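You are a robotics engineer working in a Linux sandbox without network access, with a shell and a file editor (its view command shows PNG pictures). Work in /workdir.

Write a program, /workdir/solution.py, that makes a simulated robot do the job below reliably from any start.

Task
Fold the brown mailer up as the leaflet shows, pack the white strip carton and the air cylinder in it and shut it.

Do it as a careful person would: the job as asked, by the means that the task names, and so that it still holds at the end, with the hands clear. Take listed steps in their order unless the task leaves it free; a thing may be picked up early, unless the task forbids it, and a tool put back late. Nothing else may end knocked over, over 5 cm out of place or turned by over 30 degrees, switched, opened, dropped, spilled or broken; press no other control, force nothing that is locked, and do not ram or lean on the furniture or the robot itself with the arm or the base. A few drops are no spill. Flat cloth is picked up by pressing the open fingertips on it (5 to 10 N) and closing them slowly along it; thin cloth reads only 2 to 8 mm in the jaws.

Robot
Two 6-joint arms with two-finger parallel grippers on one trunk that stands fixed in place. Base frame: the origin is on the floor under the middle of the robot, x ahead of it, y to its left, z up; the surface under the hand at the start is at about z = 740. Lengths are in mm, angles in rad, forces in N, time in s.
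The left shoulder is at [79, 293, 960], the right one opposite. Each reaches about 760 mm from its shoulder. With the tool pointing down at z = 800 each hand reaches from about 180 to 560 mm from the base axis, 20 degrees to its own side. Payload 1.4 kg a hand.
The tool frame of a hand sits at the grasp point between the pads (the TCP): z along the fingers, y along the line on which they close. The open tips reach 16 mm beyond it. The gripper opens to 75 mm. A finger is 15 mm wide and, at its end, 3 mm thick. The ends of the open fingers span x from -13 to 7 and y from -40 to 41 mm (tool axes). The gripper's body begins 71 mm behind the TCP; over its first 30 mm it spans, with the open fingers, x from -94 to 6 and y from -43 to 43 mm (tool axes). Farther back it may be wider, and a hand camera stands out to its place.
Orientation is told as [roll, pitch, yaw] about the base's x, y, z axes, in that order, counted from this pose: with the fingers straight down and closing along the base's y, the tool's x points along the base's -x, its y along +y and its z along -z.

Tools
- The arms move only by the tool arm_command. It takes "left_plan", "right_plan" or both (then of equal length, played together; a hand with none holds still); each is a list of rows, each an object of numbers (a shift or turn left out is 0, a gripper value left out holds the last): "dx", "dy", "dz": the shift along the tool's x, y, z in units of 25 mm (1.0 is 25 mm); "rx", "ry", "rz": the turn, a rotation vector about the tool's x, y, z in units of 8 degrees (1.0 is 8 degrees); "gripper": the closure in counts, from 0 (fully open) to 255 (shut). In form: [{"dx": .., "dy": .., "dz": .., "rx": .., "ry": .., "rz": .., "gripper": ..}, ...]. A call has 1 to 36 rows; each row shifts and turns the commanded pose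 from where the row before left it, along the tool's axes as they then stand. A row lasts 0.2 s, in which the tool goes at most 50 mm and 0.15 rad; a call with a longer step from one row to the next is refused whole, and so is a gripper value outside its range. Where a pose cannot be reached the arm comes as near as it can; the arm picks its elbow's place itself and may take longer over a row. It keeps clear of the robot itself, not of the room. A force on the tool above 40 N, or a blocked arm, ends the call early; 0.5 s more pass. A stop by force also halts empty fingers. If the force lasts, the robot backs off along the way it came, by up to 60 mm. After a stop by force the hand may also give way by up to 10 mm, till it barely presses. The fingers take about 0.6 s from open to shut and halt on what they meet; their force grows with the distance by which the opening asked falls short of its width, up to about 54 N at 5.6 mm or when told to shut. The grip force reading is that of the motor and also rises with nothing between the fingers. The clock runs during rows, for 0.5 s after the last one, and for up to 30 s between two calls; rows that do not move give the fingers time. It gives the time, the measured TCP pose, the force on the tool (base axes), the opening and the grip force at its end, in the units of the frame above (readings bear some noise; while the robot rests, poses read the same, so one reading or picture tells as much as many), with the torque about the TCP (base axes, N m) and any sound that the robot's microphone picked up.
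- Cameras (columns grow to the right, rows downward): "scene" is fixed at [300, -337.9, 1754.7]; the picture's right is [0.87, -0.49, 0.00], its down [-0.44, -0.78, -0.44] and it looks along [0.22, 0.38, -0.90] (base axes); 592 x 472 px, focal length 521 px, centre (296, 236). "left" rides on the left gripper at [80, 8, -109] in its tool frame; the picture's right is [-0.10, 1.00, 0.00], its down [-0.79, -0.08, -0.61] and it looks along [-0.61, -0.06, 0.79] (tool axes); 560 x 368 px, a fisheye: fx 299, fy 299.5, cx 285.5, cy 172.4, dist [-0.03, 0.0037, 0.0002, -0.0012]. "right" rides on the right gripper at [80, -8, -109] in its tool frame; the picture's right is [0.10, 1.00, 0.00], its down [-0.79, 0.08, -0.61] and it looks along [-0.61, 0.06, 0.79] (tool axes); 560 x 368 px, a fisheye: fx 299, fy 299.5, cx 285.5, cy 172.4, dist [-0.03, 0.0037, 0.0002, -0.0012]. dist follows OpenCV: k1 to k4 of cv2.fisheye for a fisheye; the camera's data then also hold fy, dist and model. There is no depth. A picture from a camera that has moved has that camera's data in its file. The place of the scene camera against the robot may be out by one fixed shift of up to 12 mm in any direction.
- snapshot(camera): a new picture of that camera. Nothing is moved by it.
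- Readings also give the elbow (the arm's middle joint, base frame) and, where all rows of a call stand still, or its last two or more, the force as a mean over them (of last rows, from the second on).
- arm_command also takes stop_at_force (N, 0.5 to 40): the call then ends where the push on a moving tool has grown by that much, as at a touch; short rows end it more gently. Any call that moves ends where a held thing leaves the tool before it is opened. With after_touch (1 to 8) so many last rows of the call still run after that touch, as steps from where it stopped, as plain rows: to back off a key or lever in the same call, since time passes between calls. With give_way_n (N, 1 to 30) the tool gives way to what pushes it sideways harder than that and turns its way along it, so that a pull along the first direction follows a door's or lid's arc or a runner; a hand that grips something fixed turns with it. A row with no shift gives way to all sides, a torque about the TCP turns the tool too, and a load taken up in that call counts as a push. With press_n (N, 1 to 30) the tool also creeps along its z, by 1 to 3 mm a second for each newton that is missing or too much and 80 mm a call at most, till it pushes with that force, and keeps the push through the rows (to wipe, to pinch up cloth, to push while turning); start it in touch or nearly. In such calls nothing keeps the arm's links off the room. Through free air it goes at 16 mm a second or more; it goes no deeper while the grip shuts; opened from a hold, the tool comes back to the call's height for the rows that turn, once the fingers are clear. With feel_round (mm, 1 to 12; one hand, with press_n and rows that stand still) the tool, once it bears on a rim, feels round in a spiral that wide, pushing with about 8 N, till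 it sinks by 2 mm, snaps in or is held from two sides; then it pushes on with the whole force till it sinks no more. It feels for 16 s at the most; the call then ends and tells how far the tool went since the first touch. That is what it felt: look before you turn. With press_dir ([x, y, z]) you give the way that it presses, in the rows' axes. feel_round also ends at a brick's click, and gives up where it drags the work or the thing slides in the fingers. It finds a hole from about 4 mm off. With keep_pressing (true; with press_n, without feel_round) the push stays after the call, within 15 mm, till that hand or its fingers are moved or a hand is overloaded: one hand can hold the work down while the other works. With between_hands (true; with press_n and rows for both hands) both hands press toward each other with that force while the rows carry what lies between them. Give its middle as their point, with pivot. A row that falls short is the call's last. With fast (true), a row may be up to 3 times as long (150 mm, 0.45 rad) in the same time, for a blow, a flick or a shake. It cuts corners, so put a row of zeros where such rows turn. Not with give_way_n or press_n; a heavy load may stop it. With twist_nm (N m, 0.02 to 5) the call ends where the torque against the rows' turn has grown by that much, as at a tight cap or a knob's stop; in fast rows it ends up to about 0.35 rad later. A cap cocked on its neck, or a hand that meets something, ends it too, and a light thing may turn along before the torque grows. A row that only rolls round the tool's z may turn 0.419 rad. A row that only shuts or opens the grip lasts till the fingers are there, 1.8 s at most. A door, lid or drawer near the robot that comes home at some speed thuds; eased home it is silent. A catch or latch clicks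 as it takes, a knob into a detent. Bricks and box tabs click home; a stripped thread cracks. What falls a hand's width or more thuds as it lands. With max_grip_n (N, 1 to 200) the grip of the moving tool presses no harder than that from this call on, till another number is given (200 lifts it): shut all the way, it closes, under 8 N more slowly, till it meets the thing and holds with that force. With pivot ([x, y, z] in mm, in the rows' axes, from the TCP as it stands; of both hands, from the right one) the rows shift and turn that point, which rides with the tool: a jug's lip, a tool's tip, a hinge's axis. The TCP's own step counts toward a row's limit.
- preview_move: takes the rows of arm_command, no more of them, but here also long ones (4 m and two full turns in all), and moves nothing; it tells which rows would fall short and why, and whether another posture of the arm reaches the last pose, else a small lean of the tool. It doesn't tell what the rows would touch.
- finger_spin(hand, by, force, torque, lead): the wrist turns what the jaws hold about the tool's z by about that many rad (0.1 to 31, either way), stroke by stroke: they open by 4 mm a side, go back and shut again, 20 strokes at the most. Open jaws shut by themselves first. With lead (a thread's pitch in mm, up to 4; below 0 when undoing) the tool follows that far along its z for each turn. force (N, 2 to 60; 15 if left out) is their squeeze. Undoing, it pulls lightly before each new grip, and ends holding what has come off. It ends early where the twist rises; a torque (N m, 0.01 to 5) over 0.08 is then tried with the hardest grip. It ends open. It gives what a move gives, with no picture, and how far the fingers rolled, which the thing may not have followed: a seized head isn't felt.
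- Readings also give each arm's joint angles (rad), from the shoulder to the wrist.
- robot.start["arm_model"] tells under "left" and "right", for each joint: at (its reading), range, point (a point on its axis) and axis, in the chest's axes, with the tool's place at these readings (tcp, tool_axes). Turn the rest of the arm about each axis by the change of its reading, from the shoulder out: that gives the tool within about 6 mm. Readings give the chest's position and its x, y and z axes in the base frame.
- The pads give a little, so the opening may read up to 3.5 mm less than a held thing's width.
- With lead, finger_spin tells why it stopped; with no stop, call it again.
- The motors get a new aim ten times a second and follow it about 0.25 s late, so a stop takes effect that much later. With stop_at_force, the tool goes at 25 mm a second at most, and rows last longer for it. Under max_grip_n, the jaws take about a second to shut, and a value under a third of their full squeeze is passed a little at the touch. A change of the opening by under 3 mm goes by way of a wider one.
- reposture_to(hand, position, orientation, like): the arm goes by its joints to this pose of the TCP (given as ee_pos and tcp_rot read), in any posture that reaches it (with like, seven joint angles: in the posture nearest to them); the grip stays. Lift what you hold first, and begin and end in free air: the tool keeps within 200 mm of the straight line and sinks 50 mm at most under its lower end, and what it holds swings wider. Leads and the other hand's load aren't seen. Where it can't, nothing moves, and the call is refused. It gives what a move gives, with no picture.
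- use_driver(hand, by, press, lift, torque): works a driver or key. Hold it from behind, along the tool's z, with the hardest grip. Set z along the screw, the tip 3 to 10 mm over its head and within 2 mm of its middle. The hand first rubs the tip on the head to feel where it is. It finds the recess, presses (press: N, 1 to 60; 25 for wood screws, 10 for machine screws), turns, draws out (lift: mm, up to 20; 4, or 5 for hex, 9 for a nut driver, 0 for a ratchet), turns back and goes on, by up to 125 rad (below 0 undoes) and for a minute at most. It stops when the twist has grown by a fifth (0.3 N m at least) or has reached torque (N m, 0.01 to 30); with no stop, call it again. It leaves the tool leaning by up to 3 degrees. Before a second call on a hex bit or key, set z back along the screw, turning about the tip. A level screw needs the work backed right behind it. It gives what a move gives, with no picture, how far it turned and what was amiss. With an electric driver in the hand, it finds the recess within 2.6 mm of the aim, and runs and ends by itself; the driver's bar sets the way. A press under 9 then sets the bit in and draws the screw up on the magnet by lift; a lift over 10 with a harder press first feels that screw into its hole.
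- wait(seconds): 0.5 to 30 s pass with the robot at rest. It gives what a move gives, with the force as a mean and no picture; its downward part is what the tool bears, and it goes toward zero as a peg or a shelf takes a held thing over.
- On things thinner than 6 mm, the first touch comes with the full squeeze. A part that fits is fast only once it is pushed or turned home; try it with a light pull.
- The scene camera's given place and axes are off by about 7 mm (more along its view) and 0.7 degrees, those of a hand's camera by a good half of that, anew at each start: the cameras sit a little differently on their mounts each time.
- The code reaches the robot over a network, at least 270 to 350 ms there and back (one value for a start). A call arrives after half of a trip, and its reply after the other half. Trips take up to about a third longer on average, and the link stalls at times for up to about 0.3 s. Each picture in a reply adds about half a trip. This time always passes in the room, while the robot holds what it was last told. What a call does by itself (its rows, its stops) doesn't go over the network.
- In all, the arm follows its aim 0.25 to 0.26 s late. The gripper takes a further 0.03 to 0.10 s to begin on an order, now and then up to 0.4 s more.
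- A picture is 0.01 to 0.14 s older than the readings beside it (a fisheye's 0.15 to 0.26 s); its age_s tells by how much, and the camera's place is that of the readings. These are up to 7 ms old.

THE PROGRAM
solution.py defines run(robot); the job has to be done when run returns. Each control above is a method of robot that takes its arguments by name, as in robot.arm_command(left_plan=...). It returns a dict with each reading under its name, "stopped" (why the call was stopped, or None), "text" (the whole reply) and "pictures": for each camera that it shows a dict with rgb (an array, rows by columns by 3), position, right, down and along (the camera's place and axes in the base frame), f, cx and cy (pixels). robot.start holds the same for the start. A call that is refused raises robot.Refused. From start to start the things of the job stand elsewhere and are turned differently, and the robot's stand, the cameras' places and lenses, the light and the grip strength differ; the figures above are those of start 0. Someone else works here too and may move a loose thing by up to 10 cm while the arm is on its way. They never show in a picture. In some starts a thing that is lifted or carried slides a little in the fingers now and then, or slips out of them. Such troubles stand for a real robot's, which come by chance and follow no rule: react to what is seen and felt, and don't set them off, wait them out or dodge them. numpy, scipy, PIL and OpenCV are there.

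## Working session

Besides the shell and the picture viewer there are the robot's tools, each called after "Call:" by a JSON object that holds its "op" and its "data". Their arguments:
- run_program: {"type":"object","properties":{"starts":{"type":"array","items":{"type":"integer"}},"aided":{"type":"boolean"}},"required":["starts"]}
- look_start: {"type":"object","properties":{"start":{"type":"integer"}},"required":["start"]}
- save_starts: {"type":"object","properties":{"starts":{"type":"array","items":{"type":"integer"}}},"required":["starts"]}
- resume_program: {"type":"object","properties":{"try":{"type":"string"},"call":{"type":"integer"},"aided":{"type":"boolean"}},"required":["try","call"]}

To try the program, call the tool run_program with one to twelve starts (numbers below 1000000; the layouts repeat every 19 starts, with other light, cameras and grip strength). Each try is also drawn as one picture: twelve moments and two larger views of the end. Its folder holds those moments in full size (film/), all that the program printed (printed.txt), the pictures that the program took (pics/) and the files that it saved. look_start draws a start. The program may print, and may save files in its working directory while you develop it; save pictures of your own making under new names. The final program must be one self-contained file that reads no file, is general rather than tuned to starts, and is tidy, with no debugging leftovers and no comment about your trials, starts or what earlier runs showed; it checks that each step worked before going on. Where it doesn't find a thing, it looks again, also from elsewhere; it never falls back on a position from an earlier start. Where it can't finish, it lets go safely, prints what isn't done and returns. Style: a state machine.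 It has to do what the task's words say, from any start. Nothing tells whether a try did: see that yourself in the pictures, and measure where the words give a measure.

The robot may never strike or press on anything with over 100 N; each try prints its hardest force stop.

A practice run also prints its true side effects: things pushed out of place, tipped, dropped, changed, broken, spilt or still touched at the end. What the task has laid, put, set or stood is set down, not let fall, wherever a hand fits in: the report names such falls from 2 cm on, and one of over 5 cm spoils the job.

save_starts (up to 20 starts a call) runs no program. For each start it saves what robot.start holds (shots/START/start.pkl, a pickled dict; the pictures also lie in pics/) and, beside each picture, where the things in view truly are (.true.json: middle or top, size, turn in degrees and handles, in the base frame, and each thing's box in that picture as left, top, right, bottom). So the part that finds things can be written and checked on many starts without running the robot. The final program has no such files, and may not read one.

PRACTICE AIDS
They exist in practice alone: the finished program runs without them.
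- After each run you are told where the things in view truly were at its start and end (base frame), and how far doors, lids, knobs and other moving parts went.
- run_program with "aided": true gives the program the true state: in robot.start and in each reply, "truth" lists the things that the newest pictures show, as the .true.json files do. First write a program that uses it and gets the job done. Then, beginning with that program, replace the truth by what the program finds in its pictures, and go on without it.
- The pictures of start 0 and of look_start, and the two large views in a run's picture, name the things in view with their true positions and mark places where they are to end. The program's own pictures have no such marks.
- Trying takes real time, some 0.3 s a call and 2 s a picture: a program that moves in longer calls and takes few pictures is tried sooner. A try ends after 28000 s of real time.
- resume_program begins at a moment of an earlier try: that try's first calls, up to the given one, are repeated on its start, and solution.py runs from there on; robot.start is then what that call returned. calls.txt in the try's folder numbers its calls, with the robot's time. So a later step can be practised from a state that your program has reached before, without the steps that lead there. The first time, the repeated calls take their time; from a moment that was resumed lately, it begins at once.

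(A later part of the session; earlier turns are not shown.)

```bash
cd /workdir && cat src/c_box.py src/d_see.py src/dev.py
```

```text
# ---------------------------------------------------------------- the mailer

# The mailer in its own frame: origin under the middle of the base, x toward the lid, y to the left.
CARD = 2.6
ITEMS = {'carton': (150, 45, 20), 'cylinder': (113, 32, 19)}
ITEM_HAND = {'carton': 'right', 'cylinder': 'left'}
def mirrored(points):
    return [(x, -y) for x, y in reversed(points)]
def band(x0, x1, y):
    return [(x0, -y), (x1, -y), (x1, y), (x0, y)]
def make_panels():
    """name: (parent, a point of the crease, its axis, outline), all as the blank lies flat."""
    P = {'base': (None, (0, 0), (0, 0), band(-59, 59, 103.4)),
         'front': ('base', (-59, 0), (0, 1), band(-121.5, -59, 100)),
         'back': ('base', (59, 0), (0, -1), band(59, 122, 100)),
         'lid': ('back', (122, 0), (0, -1), band(122, 237, 92)),
         'flap': ('lid', (237, 0), (0, -1), [(237, -88), (275, -88), (288, -83), (293, -70), (293, 70), (288, 83), (275, 88), (237, 88)])}
    ear = [(62, 100), (119, 100), (119, 132), (106, 155), (65, 155), (62, 152)]
    left = {'front ear': ('front', 100, [(-x, y) for x, y in reversed(ear)]),
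            'back ear': ('back', 100, ear),
            'outer': ('base', 103.4, [(-59, 103.4), (59, 103.4), (59, 166.4), (-59, 166.4)]),
            'top': ('{} outer', 166.4, [(-54, 166.4), (54, 166.4), (54, 173.2), (-54, 173.2)]),
            'inner': ('{} top', 173.2, [(-54, 173.2), (54, 173.2), (54, 234.7), (-54, 234.7)]),
            'wing': ('lid', 92, [(126, 92), (229, 92), (211, 145), (174, 145), (156, 135), (140, 122), (129, 106)])}
    for side, s in (('left', 1), ('right', -1)):
        for name, (parent, y, outline) in left.items():
            P[f'{side} {name}'] = (parent.format(side), (0, s * y), (s, 0), outline if s > 0 else mirrored(outline))
    return P
PANELS = make_panels()
def panel_poses(angles):
    T = {'base': np.eye(4)}
    for name, (parent, point, axis, _) in PANELS.items():
        if parent:
            T[name] = T[parent] @ about((*point, CARD / 2), (*axis, 0), angles.get(name, 0))
    return T


# ---------------------------------------------------------------- the pictures

DESK = np.array([(x, y, TABLE) for x, y in [(260, -330), (420, -330), (570, -330), (570, 0), (570, 380), (420, 380), (260, 380), (260, 0)]])
FINGER_ENDS = np.array([[6, 39.3, 15.5], [6, -39.3, 15.5]])
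HAND_BALLS = [(0, 38, 10, 12), (0, -38, 10, 12), (-15, 40, -22, 30), (-15, -40, -22, 30), (-15, 25, -65, 38), (-15, -25, -65, 38), (-68, 25, -65, 42),
              (-68, -25, -65, 42), (-45, 0, -120, 42), (-45, 0, -170, 42), (5, 0, -120, 16), (30, 0, -120, 16), (55, 0, -120, 16), (83, 0, -118, 27)]
# What is printed on each item's top: its size, its blue patches and its dark patches (x0, x1, y0, y1, depth of shade).
PRINTS = {'carton': ((148, 42), [(-75, -52, -23, 23, 1)],
                     [(-75, -52, -23, 23, .3), (-44, 67, 4, 14, .8), (-44, 26, -13, -7, .3), (35, 64, -17, -3, .8)]),
          'cylinder': ((90, 30), [(-33, -25, -4, 4, 1), (25, 33, -4, 4, 1)],
                       [(-46, 46, -16, 16, .2), (-20, 20, -7, 7, 0), (-17, 17, -4, 4, .35), (-46, -38, -16, 16, 1), (38, 46, -16, 16, 1)])}


def make_rims(step=6):
    """Points along the outline of each panel as the blank lies flat: panel number, place and outward normal."""
    rims = []
    for k, (_, _, _, outline) in enumerate(PANELS.values()):
        corners = np.c_[outline, np.zeros(len(outline))]
        for a, b in zip(corners, np.roll(corners, -1, axis=0)):
            count = round(np.linalg.norm(b - a) / step)
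            rims += [(k, a + (b - a) * (i + .5) / count, np.cross(unit(b - a), (0, 0, 1))) for i in range(count) if count > 1]
    return [np.array(column) for column in zip(*rims)]


RIM_PANEL, RIM_POINT, RIM_NORMAL = make_rims()


def placed(box, angles, panels, points):
    """Where points of the flat blank come to be, each on its panel."""
    T = (box @ np.array(list(panel_poses(angles).values())))[panels]
    return np.einsum('nij,nj->ni', T[:, :3, :3], points) + T[:, :3, 3]


def sample(image, uv):
    uv = uv.astype(np.float32)
    return cv2.remap(image, uv[..., 0], uv[..., 1], cv2.INTER_LINEAR)


def likeness(image, pattern, least):
    """Normalised correlation at each place, in which a contrast below `least` counts for little."""
    pattern = pattern - pattern.mean()
    mean = cv2.blur(image, pattern.shape[::-1])
    spread = np.maximum(cv2.blur(image * image, pattern.shape[::-1]) - mean * mean, 0) + least ** 2
    return np.maximum(cv2.filter2D(image, -1, pattern), 0) / np.sqrt(spread * pattern.size * (pattern ** 2).sum())


def paint(size, patches, grain):
    x, y = np.meshgrid(*[(np.arange(4 * n) + .5 - 2 * n) * grain / 4 for n in 2 * (np.array(size) / grain / 2).astype(int) + 1])
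    image = np.zeros(x.shape, np.float32)
    for x0, x1, y0, y1, shade in patches:
        image[(x0 < x) & (x < x1) & (y0 < y) & (y < y1)] = shade
    return cv2.resize(cv2.GaussianBlur(image, (0, 0), 6 / grain), None, fx=.25, fy=.25, interpolation=cv2.INTER_AREA)


class View:
    """A picture with its camera's pose. `card` is 1 where card shows, -1 where none does and 0 where that can't be told."""

    def __init__(self, picture, T, limbs):
        self.picture, self.T, self.shape = picture, T, picture['rgb'].shape[:2]
        hidden = np.zeros(self.shape, np.uint8)
        for *centre, radius in limbs:
            P = apply(inv(T), centre)
            if P[2] > 1.5 * radius:
                cv2.circle(hidden, lens(picture, P).astype(int).tolist(), int(picture['f'] * (radius + 6) / P[2]), 1, -1)
        self.free = hidden == 0
        rgb = picture['rgb'].astype(np.float32) + 1
        desk = rgb[(self.fill([self.pixels(DESK)]) > 0) & self.free]
        desk = desk if len(desk) > 5000 else rgb.reshape(-1, 3)
        desk = desk[desk[:, 0] > .6 * np.percentile(desk[:, 0], 85)]
        warmth = np.log(desk[:, 0] / desk[:, 2])
        self.rgb = rgb / np.median(desk[warmth < np.percentile(warmth, 10) + .12], axis=0).astype(np.float32) + .04
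        self.warmth = np.log(self.rgb[..., 0] / self.rgb[..., 2])
        card = np.clip((cv2.GaussianBlur(self.warmth, (0, 0), .7) - .2) / .12, -1, 1)
        self.card = card * (self.free & np.where(card > 0, self.rgb[..., 0] > .2, self.rgb.max(-1) > .5))

    def pixels(self, P):
        return lens(self.picture, apply(inv(self.T), P))

    def fill(self, polygons):
        mask = np.zeros(self.shape, np.uint8)
        for uv in polygons:
            cv2.fillPoly(mask, [np.clip(uv * 16, -1e5, 1e5).astype(np.int32)], 1, shift=4)
        return mask

    def cover(self, box, angles):
        """The mailer's silhouette."""
        uv = self.pixels(placed(box, angles, OUTLINE_PANEL, OUTLINE_POINT))
        return self.fill(np.split(uv, np.flatnonzero(np.diff(OUTLINE_PANEL)) + 1))

    def rim(self, box, angles):
        """The points that make up the silhouette: their panels, places, pixels and outward normals in the picture."""
        at = lambda shift: self.pixels(placed(box, angles, RIM_PANEL, RIM_POINT + shift))
        uv = at(0)
        normal = (at(np.cross(RIM_NORMAL, (0, 0, 1))) - uv) @ [[0, -1], [1, 0]]
        normal *= (np.sign(((at(RIM_NORMAL) - uv) * normal).sum(1)) / (np.linalg.norm(normal, axis=1) + 1e-9))[:, None]
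        face = (((at((0, 0, CARD)) - uv) * normal).sum(1) > 0)[:, None] * np.array([0, 0, CARD])
        uv = at(face)
        covered = sample(self.cover(box, angles), uv[:, None] + normal[:, None] * np.array([-4, 2.5, 5])[:, None])
        keep = (covered == (1, 0, 0)).all(1)
        return RIM_PANEL[keep], (RIM_POINT + face)[keep], uv[keep], normal[keep]

    def shown(self, box, angles):
        """The share of the silhouette that no arm hides."""
        return sample(np.uint8(self.free), self.rim(box, angles)[2][None]).mean()

    def edges(self, box, angles, reach):
        """The same, with the pixels at which the card is seen to end, up to `reach` pixels away."""
        panels, points, uv, normal = self.rim(box, angles)
        if not len(uv):
            return panels, points, uv, normal
        steps = np.arange(-reach - 4, reach + 4.1, .5)
        line = uv[:, None] + normal[:, None] * steps[:, None]
        card, blue = sample(self.card, line), sample(np.ascontiguousarray(self.rgb[..., 2]), line)
        drop = ndimage.correlate1d(card, np.r_[np.ones(6), 0, -np.ones(6)] / 12)[:, 8:-8]
        i, j = np.arange(len(uv)), (drop - .1 * np.abs(steps[8:-8]) / reach).argmax(1) + 8
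        rise = np.maximum(np.diff(blue[i[:, None], j[:, None] + np.arange(-5, 6)]), 0) ** 2
        found = uv + normal * (steps[j] + rise @ np.arange(-2.25, 2.3, .5) / (rise.sum(1) + 1e-9))[:, None]
        keep = (card[i, j - 5] > .5) & (card[i, j + 5] < -.5) & (blue[i, j + 5] > 1.15 * blue[i, j - 5])
        return panels[keep], points[keep], found[keep], normal[keep]

    def search(self, layers, score, centre, reach, yaws, grain):
        """The pose on a level plane, near the centre, at which the score of the turned top view is highest."""
        half = int((reach + 80) / grain)
        steps = np.arange(-2 * half, 2 * half + 1) * grain / 2
        uv = self.pixels(np.dstack([*np.meshgrid(steps, steps), np.zeros((len(steps),) * 2)]) + centre)
        tops = [cv2.GaussianBlur(sample(layer.astype(np.float32), uv), (0, 0), .8) for layer in layers]
        near = np.hypot(*np.meshgrid(steps[::2], steps[::2])) < reach
        best = []
        for yaw in yaws:
            turn = 2 * rz(yaw)[:2, :2]
            warp = np.c_[turn, 2 * half - turn @ (half, half)]
            scores = near * score(*[cv2.warpAffine(top, warp, near.shape, flags=cv2.WARP_INVERSE_MAP | cv2.INTER_LINEAR) for top in tops])
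            _, value, _, at = cv2.minMaxLoc(scores)
            best.append((value, *(centre + rz(yaw) @ np.r_[np.subtract(at, half), 0] * grain)[:2], yaw))
        value, x, y, yaw = max(best)
        return value, on_table(x, y, yaw)

    def find_blank(self, grain=6):
        """The flat blank's rough pose, or None."""
        shape = np.zeros((91, 111), np.uint8)
        for _, _, _, outline in PANELS.values():
            cv2.fillPoly(shape, [(16 * (np.array(outline) / grain + (55, 45))).astype(np.int32)], 1, shift=4)
        pattern = 2 * shape.astype(np.float32) - cv2.dilate(shape, np.ones((9, 9)))
        score = lambda card: cv2.filter2D(card, -1, pattern / np.abs(pattern).sum(), borderType=cv2.BORDER_CONSTANT)
        value, T = self.search([self.card], score, (380, 0, TABLE), 480, range(0, 360, 4), grain)
        return T if value > .55 else None

    def find_item(self, name, near, reach, level=0):
        """How well the item's print is matched near a point of the table, and at which pose."""
        size, blue, dark = PRINTS[name]
        layers = [np.clip(-self.warmth - .08, 0, .6) * self.free, np.clip(1.2 - self.rgb[..., 2], 0, 1) * self.free]
        def best(centre, reach, yaws, grain):
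            patterns = [paint(size, patches, grain) for patches in (blue, dark)]
            score = lambda a, b: np.sqrt(likeness(a, patterns[0], .03) * likeness(b, patterns[1], .05))
            return self.search(layers, score, (*centre[:2], TABLE + level + ITEMS[name][2]), reach, yaws, grain)
        T = best(near, reach, range(0, 360, 10), 3)[1]
        return best(T[:3, 3], 26, yaw_of(T) + np.arange(-7.5, 7.6, 1.5), 1.25)

    def bare(self):
        """Where the picture shows bare table."""
        light = cv2.GaussianBlur(self.rgb.mean(-1), (0, 0), 1)
        rough = cv2.morphologyEx(light, cv2.MORPH_GRADIENT, np.ones((3, 3)))
        return ndimage.median_filter(self.free & (light > .6) & (rough < .07) & (cv2.blur(np.ptp(self.rgb, axis=-1), (3, 3)) < .12), 3)

    def finger_end(self, uv):
        """The pixel at which the dark finger ends that is expected near uv, or None."""
        x0, y0, zoom = int(uv[0]) - 28, int(uv[1]) - 24, 4
        grey = cv2.resize(self.rgb[y0:y0 + 60, x0:x0 + 56].max(-1), None, fx=zoom, fy=zoom, interpolation=cv2.INTER_CUBIC)
        dark, light = np.percentile(grey[-8 * zoom:], 10), np.percentile(grey[:30 * zoom], 20)
        for _ in range(2):
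            blobs = ndimage.label(grey < (dark + light) / 2)[0]
            if light < 1.5 * dark + .08 or not blobs[-1].any():
                return None
            ys, xs = np.nonzero(blobs == np.bincount(blobs[-1][blobs[-1] > 0]).argmax())
            top, xs = ys.min(), xs[ys < ys.min() + 3 * zoom]
            if top < 5 * zoom or np.ptp(xs) > 10 * zoom:
                return None
            light = np.median(grey[top - 4 * zoom:top - 2 * zoom, max(0, int(xs.mean()) - 3 * zoom):int(xs.mean()) + 3 * zoom])
        return np.array([x0 + (xs.mean() + .5) / zoom - .5, y0 + top / zoom - .5])


def make_outlines(step=30):
    points = [(k, (*p, CARD / 2)) for k, (_, _, _, outline) in enumerate(PANELS.values()) for a, b in zip(outline, outline[1:] + outline[:1])
              for p in np.linspace(a, b, math.ceil(math.dist(a, b) / step), endpoint=False)]
    return [np.array(column) for column in zip(*points)]


OUTLINE_PANEL, OUTLINE_POINT = make_outlines()


def settle(views, state, size, coarse=True):
    """Fits the mailer to the views. state(u) is its pose and its angles, where u is expected to lie within about 1 of zero.

    Gives u, its covariance, and the share of the visible outline that the picture bears out.
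    """
    u = np.zeros(size)
    if coarse:
        def overlap(v):
            return sum((view.card * view.cover(*state(v))).sum() for view in views) - 15 * v @ v
        best = overlap(u)
        for step in (1, .5, .25, .12):
            for _ in range(6):
                before = best
                for change in np.vstack([np.eye(size), -np.eye(size)]) * step:
                    value = overlap(u + change)
                    if value > best:
                        best, u = value, u + change
                if best == before:
                    break
    for reach in (10, 6, 4, 3):
        found = [(view, *view.edges(*state(u), reach)) for view in views]
        def misfit(v):
            box, angles = state(v)
            return np.concatenate([((view.pixels(placed(box, angles, panels, points)) - uv) * normal).sum(1)
                                   for view, panels, points, uv, normal in found])
        for _ in range(3):
            r = misfit(u)
            J = np.array([misfit(u + d) - r for d in 1e-3 * np.eye(size)]).T / 1e-3
            weight = .5 / (1 + (r / (reach / 4)) ** 2)
            covariance = np.linalg.inv(J.T * weight @ J + np.eye(size))
            u = u - covariance @ (J.T * weight @ r + u)
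    visible = sum((np.abs(sample(view.card, (uv + 3 * normal)[None])) > .5).sum() for view in views
                  for _, _, uv, normal in [view.rim(*state(u))] if len(uv))
    return u, covariance, (np.abs(r) < 1.5).sum() / max(visible, 30)


def sighting(view, box):
    """The flat blank's pose in the camera's axes and a square root of its weight, or None if it shows too little."""
    _, _, uv, normal = view.rim(box, {})
    if len(uv) < 40:
        return None
    card, centre = cv2.GaussianBlur(view.card, (0, 0), 3), np.array(view.shape[::-1]) / 2
    shifts = np.array([(x, y) for x in range(-54, 55, 3) for y in range(-54, 55, 3)])
    options = []
    for roll in range(-9, 10, 3):
        inside, outside = [centre + (uv + d * normal - centre) @ rz(roll)[:2, :2].T + shifts[:, None] for d in (-5, 5)]
        scores = (sample(card, inside) - sample(card, outside)).sum(1)
        options.append((scores.max(), roll, *shifts[scores.argmax()] / view.picture['f']))
    _, roll, right, down = max(options)
    X = pose(R=rot([-down, right, 0]) @ rz(roll)) @ inv(view.T) @ box
    sigma = np.array([20, 20, 20, .08, .08, .08])
    u, covariance, share = settle([view], lambda u: (view.T @ twist(u * sigma) @ X, {}), 6, coarse=False)
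    covariance = covariance * np.outer(sigma, sigma) + np.diag([.5, .5, .5, .002, .002, .002]) ** 2
    return (twist(u * sigma) @ X, np.linalg.cholesky(np.linalg.inv(covariance)).T) if share > .6 else None


class Eyes:
    """Takes pictures and finds out where the cameras and hands truly are."""

    def __init__(self, arms):
        self.arms = arms
        self.scene = cam_pose(arms.robot.start['pictures']['scene'])
        self.clutter = self.room = False
        self.wide = None

    def note_room(self, room):
        """Adds pixels of the scene camera that show the table, or the flat things of the job."""
        self.room = self.room | room
        self.wide = cv2.distanceTransform(np.uint8(self.room), cv2.DIST_L2, 3)

    def clear(self, P, margin=0):
        """Whether the scene camera has seen past these points, and so many pixels round them."""
        return sample(self.wide, lens(self.arms.robot.start['pictures']['scene'], apply(inv(self.scene), P))[None])[0] > margin + .5

    def risk(self, way):
        """How much of a hand would be low over the table where something may stand."""
        P = apply(way.T, [np.add(ball[:3], ball[3] * d) for ball in HAND_BALLS for d in np.vstack([np.eye(3), -np.eye(3)])])
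        return (np.clip(TABLE + 110 - P[:, 2], 0, 50) / 50) @ ~self.clear(P, 5)

    def limbs(self, hand):
        """Balls that cover an arm."""
        points = self.arms.model[hand].chain.frames(self.arms.joints(hand))[1]
        balls = [(*P, radius) for k, radius in ((1, 55), (2, 62), (3, 62), (4, 55)) for P in np.linspace(points[k], points[k + 1], 9)]
        return balls + [(*apply(self.arms.tool(hand), ball[:3]), ball[3]) for ball in HAND_BALLS]

    def shade(self, balls):
        """The share of the table that these balls hide from the scene camera."""
        eye, balls = self.scene[:3, 3], np.array(balls)
        rays = [unit(np.subtract((x, y, TABLE), eye)) for x in range(200, 601, 25) for y in range(-400, 401, 25)]
        return np.mean([(np.linalg.norm(np.cross(balls[:, :3] - eye, ray), axis=1) < balls[:, 3]).any() for ray in rays])

    def look(self, camera):
        picture = self.arms.robot.snapshot(camera=camera)['pictures'][camera]
        limbs = [ball for h in HANDS if h != camera for ball in self.limbs(h)]
        if camera in HANDS:
            return View(picture, self.arms.tool(camera) @ self.arms.model[camera].camera(), limbs)
        view = View(picture, self.scene, limbs)
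        view.card[self.clutter] = 0
        return view

    def calibrate(self, box, scene, shots):
        """Fits the errors of arms and cameras to views of the flat blank, (hand, joints, view) each. Gives the blank's pose."""
        models, given = self.arms.model, cam_pose(scene.picture)
        ends = {}
        for h in HANDS:
            views = [view for hand, _, view in shots if hand == h]
            for k, uv in enumerate(lens(views[0].picture, apply(inv(models[h].lens), FINGER_ENDS))):
                found = [end for view in views for end in [view.finger_end(uv)] if end is not None]
                if found:
                    ends[h, k] = views[0].picture, np.median(found, axis=0)
        def unpack(u):
            errors = {h: ERROR_MEAN + ERROR_SIGMA * u[9 + 24 * k:33 + 24 * k] for k, h in enumerate(HANDS)}
            return box @ pose((50 * u[0], 50 * u[1], 0), rz(5 * u[2])), given @ twist(u[3:9] * [8, 8, 14, .012, .012, .012]), errors
        def misfit(u):
            blank, camera, errors = unpack(u)
            parts = [u] + [3 * (lens(picture, apply(inv(models[h].camera(errors[h])), FINGER_ENDS[k])) - uv) for (h, k), (picture, uv) in ends.items()]
            for h, q, load, (X, weight) in seen:
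                E = inv(models[h].tool(q, errors[h], load) @ models[h].camera(errors[h]) if h else camera) @ blank @ inv(X)
                parts.append(weight @ np.r_[E[:3, 3], rotvec(E[:3, :3])])
            return np.concatenate(parts)
        u = np.zeros(57)
        for _ in range(2):
            seen = [(h, q, h and models[h].load(q), found) for h, q, view in [(None, None, scene)] + shots
                    for found in [sighting(view, unpack(u)[0])] if found]
            fit = least_squares(misfit, u, loss='soft_l1', f_scale=2, ftol=1e-3)
            u = fit.x
            blank, scene.T, errors = unpack(u)
            for h, q, view in shots:
                view.T = models[h].tool(q, errors[h]) @ models[h].camera(errors[h])
        counts = [sum(s[0] == h for s in seen) for h in (None, *HANDS)]
        #% print('calibrate', counts, len(ends), 'cost %.0f' % fit.cost, 'prior %.0f' % (u @ u), 'worst %.1f' % np.abs(fit.fun[57:]).max())
        if counts[0] < 1 or min(counts[1:]) < 4 or fit.cost > 150:
            return None
        self.scene = scene.T
        self.clutter = cv2.dilate(((scene.card > 0) > cv2.dilate(scene.cover(blank, {}), np.ones((9, 9)))).astype(np.uint8), np.ones((5, 5))) > 0
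        for h in HANDS:
            models[h].error = errors[h]
            self.arms.sync(h)
        return blank

# ---- development harness
import pickle, glob, sys, traceback, builtins, time
def print(*a, loud=False):
    with open('trace.txt', 'a') as f: builtins.print(*a, file=f)
    if loud: builtins.print(*a)
SHORT = {'front wall':'front','back wall':'back','left outer wall':'left outer','left wall top':'left top','left inner wall':'left inner','right outer wall':'right outer','right wall top':'right top','right inner wall':'right inner','left lid wing':'left wing','right lid wing':'right wing','tuck flap':'flap','lid flap':'flap'}
ABBR = {'front':'F','back':'B','left front ear':'LFe','right front ear':'RFe','left back ear':'LBe','right back ear':'RBe','left outer':'Lo','left top':'Lt','left inner':'Li','right outer':'Ro','right top':'Rt','right inner':'Ri','left wing':'Lw','right wing':'Rw'}
def true_state(r):
    """(pose or None, angles, tilt)"""
    A = {}; M = None; tilt = None; src = []; dst = []
    for t in r.get('truth', []):
        n = t['name'][13:]; n = SHORT.get(n, n)
        if 'now' in t and t['name'].startswith('brown'):
            A[n] = t['now']
            p = {'front': (-59, 0), 'back': (59, 0), 'left outer': (0, 103.4), 'right outer': (0, -103.4)}.get(n)
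            if p: src.append(p); dst.append(t['pivot'][:2])
        if t['name'] == 'brown mailer':
            M = pose((t['centre'][0], t['centre'][1], 740), rz(t['yaw'] + 90)); tilt = (t['tilt'], t['centre'][2] - 741); src.append((0, 0)); dst.append(t['centre'][:2])
    if M is not None and len(src) >= 4:
        s, d = np.array(src, float) @ [1, 1j], np.array(dst, float) @ [1, 1j]
        w = ((d - d.mean()) * np.conj(s - s.mean())).sum(); w /= abs(w); c = d.mean() - w * s.mean()
        M = on_table(c.real, c.imag, np.degrees(np.angle(w)))
    return M, A, tilt
def state_text(M, A, tilt=None):
    o = [] if M is None else ['M(%.0f,%.0f,%.1f%s)' % (M[0, 3], M[1, 3], yaw_of(M), ' t%g z%g' % tilt if tilt and any(tilt) else '')]
    return ' '.join(o + ['%s=%.0f' % (ABBR.get(n, n), a) for n, a in sorted(A.items()) if abs(a) >= .5])
class Spy:
    def __init__(s, robot, n=0):
        s.robot, s.start, s.n, s.log, s.job, s.last = robot, robot.start, n, [('start', robot.start, None)], None, ''
        s.Refused = robot.Refused
    G = None
    def truth(s): return s.log[-1][1]
    def gauge(s, job):
        M = true_state(s.start)[0]
        for l in s.log:
            if l[0].startswith('snap') and 'scene' in l[1]['pictures']: M = true_state(l[1])[0]; break
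        if M is None: return
        s.G = job.box @ inv(M); print('gauge', (job.box - M)[:2, 3].round(1), 'yaw %.1f' % yaw_of(s.G))
        for h in HANDS: print(h, ((job.arms.model[h].error - ERROR_MEAN) / ERROR_SIGMA).round(1).tolist())
    def compare(s, box, angles, share, overlap):
        M, A, _ = true_state(s.truth()); o = ['   see %.2f %d' % (share, overlap), state_text(box, {})]
        if M is not None and s.G is not None:
            D = inv(s.G @ M) @ box; o.append('err(%.1f,%.1f,%.1f)' % (*D[:2, 3], yaw_of(D)))
        print(*o, *['%s=%.0f/%s' % (ABBR.get(n, n), a, '%.0f' % A[n] if n in A else '?') for n, a in angles.items()])
    def compare_item(s, name, value, place):
        o = ['   item', name, '%.2f' % value, '(%.0f,%.0f,%.0f)' % (*place[:2, 3], yaw_of(place))]
        for t in s.truth().get('truth', []):
            if t['name'] == {'carton': 'white strip carton', 'cylinder': 'air cylinder'}[name] and s.G is not None:
                D = inv(s.G @ on_table(*t['centre'][:2], t['yaw'])) @ place; o.append('err(%.1f,%.1f,%.1f)' % (*D[:2, 3], wrap(yaw_of(D), 180)))
        print(*o)
    def __getattr__(s, name):
        def call(**k):
            s.n += 1
            r = getattr(s.robot, name)(**k); j = s.job
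            f = sys._getframe(1)
            while f.f_back and f.f_code.co_name in ('go', 'move', 'travel', 'look', 'wait', 'firmly', 'recover', 'press', 'fit', '<dictcomp>', '<listcomp>', '<lambda>'): f = f.f_back
            tag = '%s:%d' % (f.f_code.co_name[:9], f.f_lineno - f.f_code.co_firstlineno)
            s.log.append((('snap ' if name == 'snapshot' else 'go ') + '%d %s' % (s.n, tag), {**j.arms.reading, **{a: v for a, v in r.items() if a != 'text'}}, dict(G=s.G, scene=j.eyes.scene, box=j.box.copy(), angles=dict(j.angles), asked=dict(j.arms.asked), err={h: j.arms.model[h].error.copy() for h in HANDS})))
            v = lambda x, d=0: '(' + ','.join('%.*f' % (d, a) for a in x) + ')'
            o = []
            for h in HANDS:
                if h + '_plan' in k:
                    w = j.arms.way[h]; T = j.arms.model[h].tool(np.array(r[h + '_joint angles'])[JOINTS]); B = inv(j.box)
                    o.append(h[0] + v(apply(B, w.P)) + 'd' + v(apply(B @ T, w.at) - apply(B, w.P)) + 'F' + v(B[:3, :3] @ r[h + '_force']) + 'w%.0f' % r[h + '_width'] + ('g%.0f' % r[h + '_grasp_force'] if w.width and r[h + '_grasp_force'] > 4 else ''))
            if name == 'reposture_to': o.append(k['hand'] + v(np.array(r[k['hand'] + '_ee_pos']) - k['position'], 1) + ' t=%.1f' % r['time_s'])
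            if name == 'snapshot': o.append('#%d %s' % (sum(l[0].startswith('snap') for l in s.log) - 1, k['camera']))
            st = true_state(r); st = (state_text(st[0], {}, st[2]), state_text(None, st[1])); parts = [st[0]] * bool(st[0]) + st[1].split()
            new = [p for p in parts if p not in s.last]; s.last = parts if parts else s.last
            extra = ['%s: %s' % (a, str(b)[:110]) for a, b in r.items() if ('out of reach' in a or 'sound' in a or 'hear' in a or a != 'text' and isinstance(b, str) and 'click' in b or a == 'stopped') and b]
            extra += [l[:120] for l in r.get('text', '').split('\n') if re.search('click|sound|heard|thud', l)]
            print(s.n, tag, *o, *new, *extra)
            return r
        return call
class Stop(Exception): pass
def run(robot):
    global print
    spy = Spy(robot); job = Job(spy); spy.job = job; step = job.step; quiet = print
    def marked(state):
        a = job.arms
        print('==', spy.n, state, 't=%.0f' % a.reading['time_s'], time.strftime('%H:%M:%S')); spy.state = state
        if state == LAST or a.reading['time_s'] > TMAX: raise Stop
        try: return step(state)
        except (Trouble, robot.Refused):
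            e = sys.exc_info(); print('TROUBLE', spy.n, state, str(e[1])[:100], [(f.name, f.lineno) for f in traceback.extract_tb(e[2])][2:5], loud=True)
            raise
    job.step = marked
    try:
        try: job.work()
        except Stop: pass
        print('END', spy.state, 't=%.0f' % job.arms.reading['time_s'], spy.last, loud=True)
    except Exception:
        e = sys.exc_info(); print('ERROR', repr(e[1]), [(f.name, f.lineno) for f in traceback.extract_tb(e[2])], loud=True)
    finally:
        pickle.dump(spy.log, open('log.pkl', 'wb'))
TMAX = 1600
```

```bash
cd /workdir && sed -n 1,450p src/e_job.py
```

```text
# ---------------------------------------------------------------- the job

SIDEWAYS = (340, -55, 90)      # where the mailer lies while its front and back walls are raised
STRAIGHT = (374, 15, 0)         # and where it stands from then on
COLUMN = 102                   # how far the blank keeps from the robot's axis
WORK_AREA = [(100, -130), (300, -315), (465, -315), (570, -265), (590, 0), (570, 285), (470, 345), (325, 345), (100, 130)]
PARKS = {'carton': (555, -300), 'cylinder': (535, 340)}
ASIDE = {'left': Way((300, 410, 1045), aim(0, 22), width=OPEN), 'right': Way((230, -540, 1045), aim(-40, 22), width=OPEN)}
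BESIDE = Way((-45, 200, 130), lean(20, 0, 15))
BY_FLAP = Way((15, 200, 225), lean(40, 80, 15), width=50)
SWINGS = {'left': (0, 30, 60), 'right': (0, -30)}      # how much farther out an arm may swing from there
OVER_LID = [Way((-25, 170, 110), lean(25), width=0), Way((-40, 170, 215), lean(10, 0, 20)), Way((-20, 120, 258), lean(10, 0, 35)), Way((10, 0, 258), lean(20, 0, 35))]
# Where each item is set down in the mailer, and how far forward it may end. It is set down aslant, for the wrist to clear the lid.
PACKING = {'carton': (pose((8, 0, CARD + 4), ry(-10) @ rz(90)), 1), 'cylinder': (pose((-18, 0, CARD + 1.5), ry(-5) @ rz(90)), -48)}
WEDGE, WEDGE_TILT = 28, 115    # how far from the flap's crease a jaw bears on the lid, and the lid's angle at which that hand is upright
MATCH = .72                    # how well an item's print has to be matched
FIT = .7                       # and how much of the mailer's outline
CLEARLY = 70                   # how many more pixels a less likely outcome has to explain
PINCH = 0.3                    # the opening to ask for on card
VISITS = 10                    # how often a state is entered at most
STATES = ['survey', 'clear_table', 'turn_blank', 'crease_back', 'crease_front', 'back_wall', 'front_wall', 'turn_back',
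          'ears right', 'ears left', 'square', 'crease_side left', 'roll_side left', 'crease_side right', 'roll_side right',
          'pack carton', 'pack cylinder', 'wing left', 'wing right', 'tuck']
Fit = collections.namedtuple('Fit', 'overlap share box angles')
FRONT, BACK, SIDE = (59, 121.5), (59, 122, 237, 293), (103.4, 166.4, 173.2, 234.7)


def on_wall(x, hinge, angle, r, R, push=0, off=3, **rest):
    """The fingertip on the outside of a wall that stands at that angle on the crease y = hinge."""
    along = np.array([0, cosd(angle), sind(angle)])
    out = np.array([0, sind(angle), -cosd(angle)])
    return Way((x, hinge, CARD / 2) + r * along + off * out, R, push=-push * out, **rest)


def on_panel(name, point, angles, R, push=0, off=3, **rest):
    """The fingertip on the outside of a panel, at a point that is told as the blank lies flat."""
    T = panel_poses(angles)[name]
    return Way(apply(T, (*point, -off)), R, push=push * T[:3, 2], **rest)


def by_edge(x, creases, angles, deep=18, tilt=0, pull=0, down=0, width=PINCH):
    """The jaws on the free edge of a strip of panels; its creases and, last, its edge lie flat at the given y."""
    P, turned = np.array([x, creases[0], CARD / 2]), 0
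    for angle, length in zip(angles, np.diff(creases)):
        turned += angle
        along = np.array([0, cosd(turned), sind(turned)])
        P = P + length * along
    return Way(P - deep * along, lean(90 - turned, 0, tilt), push=pull * along + (0, 0, -down), width=width)


def over(grip):
    """The way above a grip from which the hand's camera sees the whole item."""
    return grip.but(P=(45 * np.sign(grip.R[0, 0]) + 85 * -grip.R[0, 2], 0, 100), width=OPEN)


def footprint(name, margin=0):
    return [(x, y, 0) for x, y in band(-ITEMS[name][0] / 2 - margin, ITEMS[name][0] / 2 + margin, ITEMS[name][1] / 2 + margin)]


def course(start, goal, share, count):
    """Poses of the flat blank along a share of its way to the goal, which bends round the robot's column."""
    stops = [blend(start, goal, s) for s in np.linspace(0, share, count)]
    short = [max(0, COLUMN - np.hypot(*apply(T, OUTLINE_POINT)[:, :2].T).min()) for T in stops]
    return [pose((min(x, 12 * k), 0, 0)) @ T for k, (x, T) in enumerate(zip(short, stops))]


class Floor:
    """A map of the table, in cells of 4 mm."""

    POINTS = np.dstack([*np.meshgrid(np.arange(0, 800, 4.), np.arange(-600, 600, 4.)), np.full((300, 200), TABLE)])

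    @staticmethod
    def cells(*polygons):
        mask = np.zeros((300, 200), np.uint8)
        for P in polygons:
            cv2.fillPoly(mask, [((np.array(P)[:, :2] + (0, 600)) / 4).round().astype(np.int32)], 1)
        return mask > 0


class Job:
    def __init__(self, robot):
        self.arms = Arms(robot)
        self.eyes = Eyes(self.arms)
        self.box, self.angles, self.items, self.outcomes = np.eye(4), {}, {}, [{}]

    def work(self):
        """Runs the states. After trouble the hands let go, the mailer is looked at anew and the state is tried again."""
        state, visits, upset = 'survey', collections.Counter(), False
        while state != 'done' and visits[state] < VISITS:
            visits[state] += 1
            try:
                if upset:
                    self.let_go()
                    if state != 'survey':
                        self.outcomes.reverse()
                        self.see(shift=20, turn=8)
                state, upset = self.step(state), False
            except (Trouble, self.arms.robot.Refused) as trouble:
                print(f'{state}: {trouble}')
                upset = True
        try:
            self.stand_aside() if state == 'done' else self.let_go()
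        except (Trouble, self.arms.robot.Refused) as trouble:
            print(f'The hands may not be clear: {trouble}')
        print('The mailer is packed and shut.' if state == 'done' else 'Not done: ' + ', '.join(STATES[STATES.index(state):]))

    def step(self, state):
        name, *what = state.split()
        return getattr(self, name)(*what)

    @property
    def frame(self):
        """The mailer's frame, turned by quarters to lie about as the robot's does."""
        return self.box @ pose(R=rz(-90 * round(yaw_of(self.box) / 90)))

    def move(self, paths, **how):
        """Takes hands through ways that are given for the left hand in the working frame."""
        self.arms.go({h: [w.sided(h).moved(self.frame) for w in ways] for h, ways in paths.items()}, **how)

    def press(self, hand, way, force=16, drag=0):
        self.arms.press(hand, way.but(push=(0, drag, -force)).sided(hand).moved(self.frame))

    def firmly(self, hand, ways, **how):
        """Takes a hand through ways one by one, and makes up for how far it is held back."""
        more = np.zeros(3)
        for way in ways:
            self.move({hand: [way.shifted(*more)]}, **how)
            lag = self.arms.lag(hand) @ self.frame[:3, :3] * (1, SIGN[hand], 1)
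            more = np.clip(more + .7 * (lag - more), -20, 20)

    def here(self, hand):
        return self.arms.way[hand].moved(inv(self.frame)).sided(hand)

    def expect(self, *outcomes):
        """Notes the angles at which a step may leave the creases, the hoped-for ones first. They may also stay as they are."""
        self.outcomes = [*outcomes, {}]

    def fit(self, view, angles, loose, shift, turn):
        """Fits the mailer to a view. Its angles are known, but for the loose ones, which may be off by so many degrees."""
        names = list(PANELS)[1:] + ['tilt']
        sigma = np.array([loose.get(n, 1.5 * (n in PANELS)) for n in names])
        mean = np.array([angles.get(n, 0) for n in names])
        flat = lambda u: self.box @ pose((shift * u[0], shift * u[1], 0), rz(turn * u[2]))
        state = lambda u: (flat(u) @ about((59, 0, 0), (0, 1, 0), mean[-1] + sigma[-1] * u[-1]), dict(zip(names, mean + sigma * u[3:])))
        u, covariance, share = settle([view], state, 3 + len(names))
        box, found = state(u)
        #% self.arms.robot.compare(flat(u), {n: found[n] for n in loose}, share, (view.card * view.cover(box, found)).sum())
        return Fit((view.card * view.cover(box, found)).sum(), share, flat(u), {**angles, **{n: found[n] for n in loose}})

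    def judge(self, view, shift, turn, scale):
        """The best fit among the outcomes. Later ones, and angles in between, have to explain the view clearly better."""
        loose = {n: scale * max(6, abs(angle - self.angles.get(n, 0)) / 3) for outcome in self.outcomes for n, angle in outcome.items()}
        if scale > 1:
            loose = {**dict.fromkeys(self.angles, 4 * scale), **loose}
        better = lambda a, b: b if b.overlap > a.overlap + CLEARLY else a
        fit = lambda angles, loose: self.fit(view, {**self.angles, **angles}, loose, scale * shift, scale * turn)
        best = functools.reduce(better, [fit(outcome, {}) for outcome in self.outcomes])
        return better(best, fit(best.angles, loose)) if loose else best

    def see(self, shift=10, turn=3):
        """Looks at the mailer. In doubt, looks again with the arms away and allows for more."""
        for look, scales in ((lambda: self.eyes.look('scene'), [1]), (self.overview, [1, 2, 4])):
            view = look()
            for scale in scales if look == self.overview or view.shown(self.box, {**self.angles, **self.outcomes[0]}) > .45 else []:
                fit = self.judge(view, shift, turn, scale)
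                if fit.share > FIT:
                    self.angles, self.outcomes = fit.angles, [{}]
                    return self.moved_to(fit.box)
        raise Trouble('the mailer does not look as it should')

    def moved_to(self, box):
        """Notes the mailer's new pose. What lies in it has gone along."""
        self.items.update({name: box @ inv(self.box) @ place for name, place in self.items.items() if self.inside(name)})
        self.box = box

    def overview(self):
        """A picture of the scene camera, for which each arm swings out to where it hides least."""
        self.stand_aside()
        arcs = {}
        for h in HANDS:
            turns = [about(self.arms.model[h].root[:3, 3], (0, 0, 1), deg) for deg in SWINGS[h]]
            balls = np.array(self.eyes.limbs(h))
            shades = [self.eyes.shade(np.c_[apply(X, balls[:, :3]), balls[:, 3]]) + .03 * k for k, X in enumerate(turns)]
            arcs[h] = [ASIDE[h].moved(X) for X in turns[:np.argmin(shades) + 1]]
        arcs = {h: arc for h, arc in arcs.items() if len(arc) > 1}
        if arcs:
            self.arms.go(arcs, rest=1)
        view = self.eyes.look('scene')
        if arcs:
            self.arms.go({h: arc[::-1] for h, arc in arcs.items()})
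        return view

    def let_go(self):
        """Opens jaws that may hold the card, backs the hands out along their fingers and stands aside."""
        for h in HANDS:
            way = self.arms.way[h].by_tip().but(width=OPEN * (self.arms.width(h) > 1))
            back = way.but(P=way.P - 45 * way.R[:, 2])
            if way.P[2] < TABLE + 240:
                self.arms.go({h: [way, back if self.arms.reaches(h, back) else way]}, step=12, max_grip_n=200)
        self.stand_aside()
        self.arms.anchor()

    def stand_aside(self):
        """Takes the hands up over the lid, and then out of the scene camera's view of the table."""
        for h in HANDS:
            way = self.arms.way[h].by_tip()
            if gap(way.T, ASIDE[h].T)[0] > 30:
                x, y, z = way.P
                straight = [way.but(P=(x, y, top)) for top in np.arange(TABLE + 260, z, -30)]
                tilted = [way.but(P=(max(x, 300), y, max(z, TABLE + 260)), R=ry(-tilt) @ way.R) for tilt in (0, 15, 30)]
                first = next((up for up in straight if self.arms.reaches(h, up)), way)
                self.arms.go({h: [first, next((up for up in tilted if self.arms.reaches(h, up)), first)]})
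                self.arms.travel(h, ASIDE[h])

    def viewpoint(self, hand, R, taken):
        """A way, far from those taken, from which the hand's camera sees much of the flat blank."""
        def worth(way):
            P = apply(inv(way.T @ self.arms.model[hand].lens) @ self.box, OUTLINE_POINT)
            pixels = np.abs(lens(self.arms.robot.start['pictures'][hand], P) - (280, 160))
            seen = (pixels < (250, 140)).all(1) & (np.linalg.norm(P, axis=1) < 450)
            return seen.sum() + .2 * min([np.linalg.norm(way.P - other.P) for other in taken] + [150])
        ways = [Way(P, R).sided(hand) for P in itertools.product(range(280, 461, 45), range(-100, 261, 45), (815, 880))]
        return next(way for way in sorted(ways, key=worth, reverse=True) if self.arms.reaches(hand, way, 20))

    def survey(self):
        """Finds the blank and, by views of it, the errors of the arms and the cameras."""
        scene = self.overview()
        box = scene.find_blank()
        if box is None:
            raise Trouble('the blank was not found')
        self.box, shots = box, []
        for h in HANDS:
            ways = []
            for stance in ((0, -90, 30), (0, -55, 0), (50, -10, 0), (55, 0, 25), (15, 0, 25), (10, 55, 0), (0, 0, 0)):
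                ways.append(self.viewpoint(h, lean(*stance), ways))
                self.arms.travel(h, ways[-1], rest=2)
                view = self.eyes.look(h)
                shots.append((h, self.arms.joints(h), view))
            self.arms.travel(h, ASIDE[h])
        box = self.eyes.calibrate(box, scene, shots)
        if box is None:
            raise Trouble('the views of the blank do not agree')
        self.box = box
        #% self.arms.robot.gauge(self)
        return 'clear_table'

    def find(self, name):
        """Looks for an item all over the table, with the arms out of the way."""
        view = self.overview()
        value, place = view.find_item(name, (450, 200 * SIGN[ITEM_HAND[name]]), 400)
        #% self.arms.robot.compare_item(name, value, place)
        if value < MATCH:
            raise Trouble(f'the {name} was not found')
        self.items[name] = place
        flat = view.cover(self.box, self.angles) | view.fill([view.pixels(apply(place, footprint(name, 22)))])
        self.eyes.note_room(view.bare() | ndimage.binary_dilation(flat, iterations=4))

    def fits(self, way):
        """Whether a hand stays clear of the mailer's side walls, once they stand."""
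        x, y, z = np.abs(apply(inv(self.box) @ way.T, HAND_EDGES)).T
        return 'left outer' not in self.angles or not ((x < 65) & (88 < y) & (y < 112) & (z < 74)).any()

    def corners(self, name):
        """An item's corners in the mailer's frame."""
        return apply(inv(self.box) @ self.items[name], footprint(name))

    def inside(self, name):
        return bool((np.abs(self.corners(name)[:, :2]) < (64, 100)).all())

    def holds(self, name, goal):
        """The best grip on an item (in its own frame) with which it can be set at the goal, and its pose there."""
        hand, place = ITEM_HAND[name], self.items[name]
        grips = [(abs(shift) + abs(tilt), Way((shift, 0, 7), aim(heading, tilt))) for heading in (0, 180)
                 for shift in (0, -20, 20, -40, 40) for tilt in (0, 15, -15, 30, -30, 42) if abs(shift) < ITEMS[name][0] / 3]
        options = [(cost + 15 * (self.eyes.risk(grip.moved(place)) + self.eyes.risk(grip.moved(T))), grip, T)
                   for cost, grip in grips for T in (goal, goal @ pose(R=rz(180)))]
        for _, grip, T in sorted(options, key=lambda option: option[0]):
            ways = grip.moved(place), over(grip).moved(place), grip.moved(T), grip.moved(T).shifted(z=85)
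            if all(self.fits(way) and self.arms.reaches(hand, way, 23) for way in ways):
                return grip, T
        return None, None

    def look_at(self, name, near, reach, level=0):
        """An item's pose as its hand's camera sees it near a point, or None."""
        value, place = self.eyes.look(ITEM_HAND[name]).find_item(name, near, reach, level)
        #% self.arms.robot.compare_item(name, value, place)
        return place if value > MATCH - .07 * (level > 0) else None

    def pick(self, name, goal):
        """Takes an item so that it can be set down at the goal. Gives the hand's ways at both places."""
        hand = ITEM_HAND[name]
        for _ in range(6):
            place = self.items[name]
            grip, turned = self.holds(name, goal)
            if grip is None:
                self.fetch(name)
                continue
            self.arms.travel(hand, over(grip).moved(place), rest=1)
            seen = self.look_at(name, place[:3, 3], 110)
            if seen is None:
                self.find(name)
                continue
            self.items[name] = seen @ pose(R=rz(180 * (abs(yaw_of(inv(place) @ seen)) > 90)))
            if gap(place, self.items[name])[0] > 15 or gap(place, self.items[name])[1] > .17:
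                continue
            start, wide = grip.moved(self.items[name]), ITEMS[name][1] + 14 if self.inside(name) else OPEN
            self.arms.go({hand: [start.but(width=wide).shifted(z=45), start]}, step=22, rest=1)
            self.arms.go({hand: [start.but(width=0)]}, rest=3, max_grip_n=30)
            if abs(self.arms.width(hand) - ITEMS[name][1]) < 6:
                return start, grip.moved(turned)
            self.arms.go({hand: [start.but(width=wide)]}, rest=2, max_grip_n=200)
            self.arms.go({hand: [start.shifted(z=85)]})
        raise Trouble(f'the {name} could not be picked up')

    def fetch(self, name):
        """Draws an item that can't be gripped where it lies toward its parking place, under a fingertip."""
        hand, (length, _, height) = ITEM_HAND[name], ITEMS[name]
        ends = apply(self.items[name], [(s * (length / 2 - 22), 0, height) for s in (1, -1)])
        P = min(ends, key=lambda end: self.arms.span(hand, end))
        step = unit(np.r_[np.subtract(PARKS[name], (70, 0)) - P[:2], 0])
        stances = [self.arms.stance(hand, P), ry(15) @ aim(90), ry(15) @ aim(-90)]
        R = next((R for R in stances if self.arms.reaches(hand, Way(P, R), 23)), stances[0])
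        at = lambda far, z, push: Way(P + far * step + (0, 0, z), R, push=push, width=0)
        self.arms.travel(hand, at(0, 70, (0, 0, 0)))
        self.arms.go({hand: [at(0, 12, (0, 0, 0))]}, rest=1)
        self.arms.go({hand: [at(0, 0, (0, 0, -3.5)), at(110, 0, 1.5 * step + (0, 0, -3.5))]}, step=10)
        self.arms.go({hand: [at(110, 0, (0, 0, 0)), at(110, 70, (0, 0, 0))]}, step=15)
        self.find(name)

    def set_down(self, name, way, room):
        """Lowers a held item the last bit, opens the jaws by `room` and lifts the hand."""
        hand = ITEM_HAND[name]
        self.arms.go({hand: [way.but(push=(0, 0, -2))]}, step=8, rest=1)
        self.arms.go({hand: [way.but(width=min(ITEMS[name][1] + room, OPEN))]}, rest=2, max_grip_n=200)
        self.arms.go({hand: [way.shifted(z=30), way.shifted(z=95)]}, step=20)

    def bare_between(self, name, goal):
        """Whether an item would pass over bare table alone on its way to the goal."""
        swept = Floor.cells(*[apply(blend(self.items[name], goal, s), footprint(name, 8)) for s in np.linspace(0, 1, 15)])
        return self.eyes.clear(Floor.POINTS[swept]).mean() > .99 and not (swept & Floor.cells(apply(self.box, [(x, y, 0) for x, y in band(-75, 75, 115)]))).any()

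    def transfer(self, name, goal, via=None):
        """Picks an item up and sets it down at the goal. Into the mailer it goes from the point via, over the side wall."""
        hand = ITEM_HAND[name]
        for _ in range(6):
            start, end = self.pick(name, goal)
            stop = end if via is None else end.but(P=(*via[:2], end.P[2]))
            low = 35 if via is None or self.bare_between(name, stop.T @ inv(start.T) @ self.items[name]) else 85
            high = low if via is None else 85
            try:
                self.arms.go({hand: [start.shifted(z=low)]}, step=30, keep=True)
                self.arms.travel(hand, stop.shifted(z=low), keep=True)
                self.arms.go({hand: [stop.shifted(z=high), end.shifted(z=high), end.shifted(z=14)]}, step=25, keep=True)
                if self.arms.width(hand) > ITEMS[name][1] - 6:
                    self.items[name] = goal
                    return self.set_down(name, end, 30 if via is None else 8)
            except Slip:
                pass
            except Trouble:
                if abs(self.arms.width(hand) - ITEMS[name][1]) < 6:
                    self.arms.go({hand: [self.arms.way[hand].but(P=(*self.arms.way[hand].P[:2], start.P[2] + 85))]})
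                    self.arms.travel(hand, start.shifted(z=85))
                    self.set_down(name, start, 30)
                raise
            self.find(name)
            self.arms.anchor()
        raise Trouble(f'the {name} keeps slipping out of the jaws')

    def clear_table(self):
        """Moves the items out of the room that the work needs, to bare parts of the table."""
        stops = course(self.box, on_table(*SIDEWAYS), 1, 25)
        panels = [np.c_[outline, np.zeros(len(outline))] for _, _, _, outline in PANELS.values()]
        needed = Floor.cells(WORK_AREA) | ndimage.binary_dilation(Floor.cells(*[apply(T, P) for T in stops for P in panels]), iterations=5)
        for name in ITEMS:
            self.find(name)
        for name in ITEMS:
            if (needed & Floor.cells(apply(self.items[name], footprint(name)))).any():
                self.transfer(name, self.parking(name, needed))
        return 'turn_blank'

    def parking(self, name, needed):
        """A place for an item outside the needed cells, from which its hand can easily take it again."""
        hand, options = ITEM_HAND[name], []
        for x, y, yaw in itertools.product(range(-300, 136, 15), range(-135, 136, 15), (0, 25, -25, 50, -50, 90)):
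            spot = on_table(*np.add(PARKS[name], (x, y)), yaw)
            if not (needed & Floor.cells(apply(spot, footprint(name, 6)))).any() and self.eyes.clear(Floor.POINTS[Floor.cells(apply(spot, footprint(name, 20)))]).mean() > .99:
                options.append((math.hypot(x, y) + abs(yaw) / 2 + 15 * self.eyes.risk(Way((0, 0, 7), aim(0, 20)).moved(spot)), spot))
        for _, spot in sorted(options, key=lambda option: option[0]):
            if any(self.arms.reaches(hand, Way((0, 0, 7), aim(0, tilt)).moved(spot), 23) for tilt in (0, 15, 30, 42)):
                #% print('park', name, spot[:2, 3], yaw_of(spot))
                return spot
        raise Trouble(f'there is no room for the {name}')

    def drag(self, goal):
        """Slides the flat blank toward the goal under two fingertips, set far apart on small panels."""
        spots = [(x, s * y, CARD) for x, y in ((-90, 127), (0, 135), (90, 127), (185, 115), (265, 0), (-90, 0)) for s in (1, -1)]
        for share in (1, .7, .5, .3):
            stops = course(self.box, goal, share, 7)
            tracks = [np.array([apply(T, spot) for T in stops]) for spot in spots]
            handy = {h: [t for t in tracks if t[:, 0].min() > 268 and self.arms.span(h, t).max() < 530] for h in HANDS}
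            pairs = [((a - b)[:, 1].min(), a, b) for a in handy['left'] for b in handy['right']]
            apart, *pair = max(pairs, key=lambda p: p[0], default=(0,))
            if apart > 190:
                break
        else:
            raise Trouble('the blank lies out of reach')
        ways = {h: [Way(P, self.arms.stance(h, P), push=2.5 * unit(v + 1e-6) + (0, 0, -4.5), width=0)
                    for P, v in zip(track, np.gradient(track, axis=0))] for h, track in zip(HANDS, pair)}
        both = lambda k, *legs: {h: [ways[h][k].shifted(z=z).but(push=(0, 0, -f)) for z, f in legs] for h in HANDS}
        self.arms.go(both(0, (45, 0), (10, 0)))
        self.arms.go(both(0, (0, 0), (0, 4.5)), step=6)
        self.arms.go(ways, step=16, turn=.08)
        self.arms.go(both(-1, (0, 4), (0, 0), (10, 0), (45, 0)), step=15)
        self.arms.go({h: [Way((330, 270, TABLE + 130), aim(), width=0).sided(h)] for h in HANDS})
        self.box = stops[-1]

    def turn_blank(self):
        x, y, yaw = SIDEWAYS
        left = yaw - yaw_of(self.box)
        if abs(left) < 5 and np.hypot(*(self.box[:2, 3] - (x, y))) < 12:
            self.arms.anchor()
            return 'crease_back'
        stages = max(1, math.ceil(abs(left) / 62))
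        goal = blend(self.box, on_table(x, y, yaw), 1 / stages)
        self.drag(blend(self.box, goal, 1.15))
        self.see(shift=20, turn=8)
        return 'turn_blank'

    def pinch(self, hand, grip, wide=50):
        """Shuts the jaws, which stand round a card, and tells whether they hold it."""
        self.move({hand: [grip.but(width=wide)]}, step=10)
        self.move({hand: [grip]}, rest=1)
        if self.arms.width(hand) > 1.2:
            return True
        self.move({hand: [grip.but(width=wide)]})
        return False

    def scoop(self, hand, y, z, grip):
        """Slides one jaw, at the height z, under a raised edge at y and takes the edge. Tells whether that worked."""
        low = lambda dy, dz: Way((grip.P[0], y + dy, z + dz), lean(54), (0, 28, 16), width=56)
        self.move({hand: [low(18, 12), low(10, 0)]}, step=20)
        self.move({hand: [low(-15, 0)]}, step=7)
        #@ **self.arms.later
        if abs(self.frame[:3, 1] @ self.arms.lag(hand)) < 9 and self.pinch(hand, grip, 56):
            return True
        self.move({hand: [low(20, 16)]})
        return False

    def take_edge(self, hand, names, creases, lifted, grip):
        """Takes the free edge of a strip of panels between the jaws, which end at the grip.
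```

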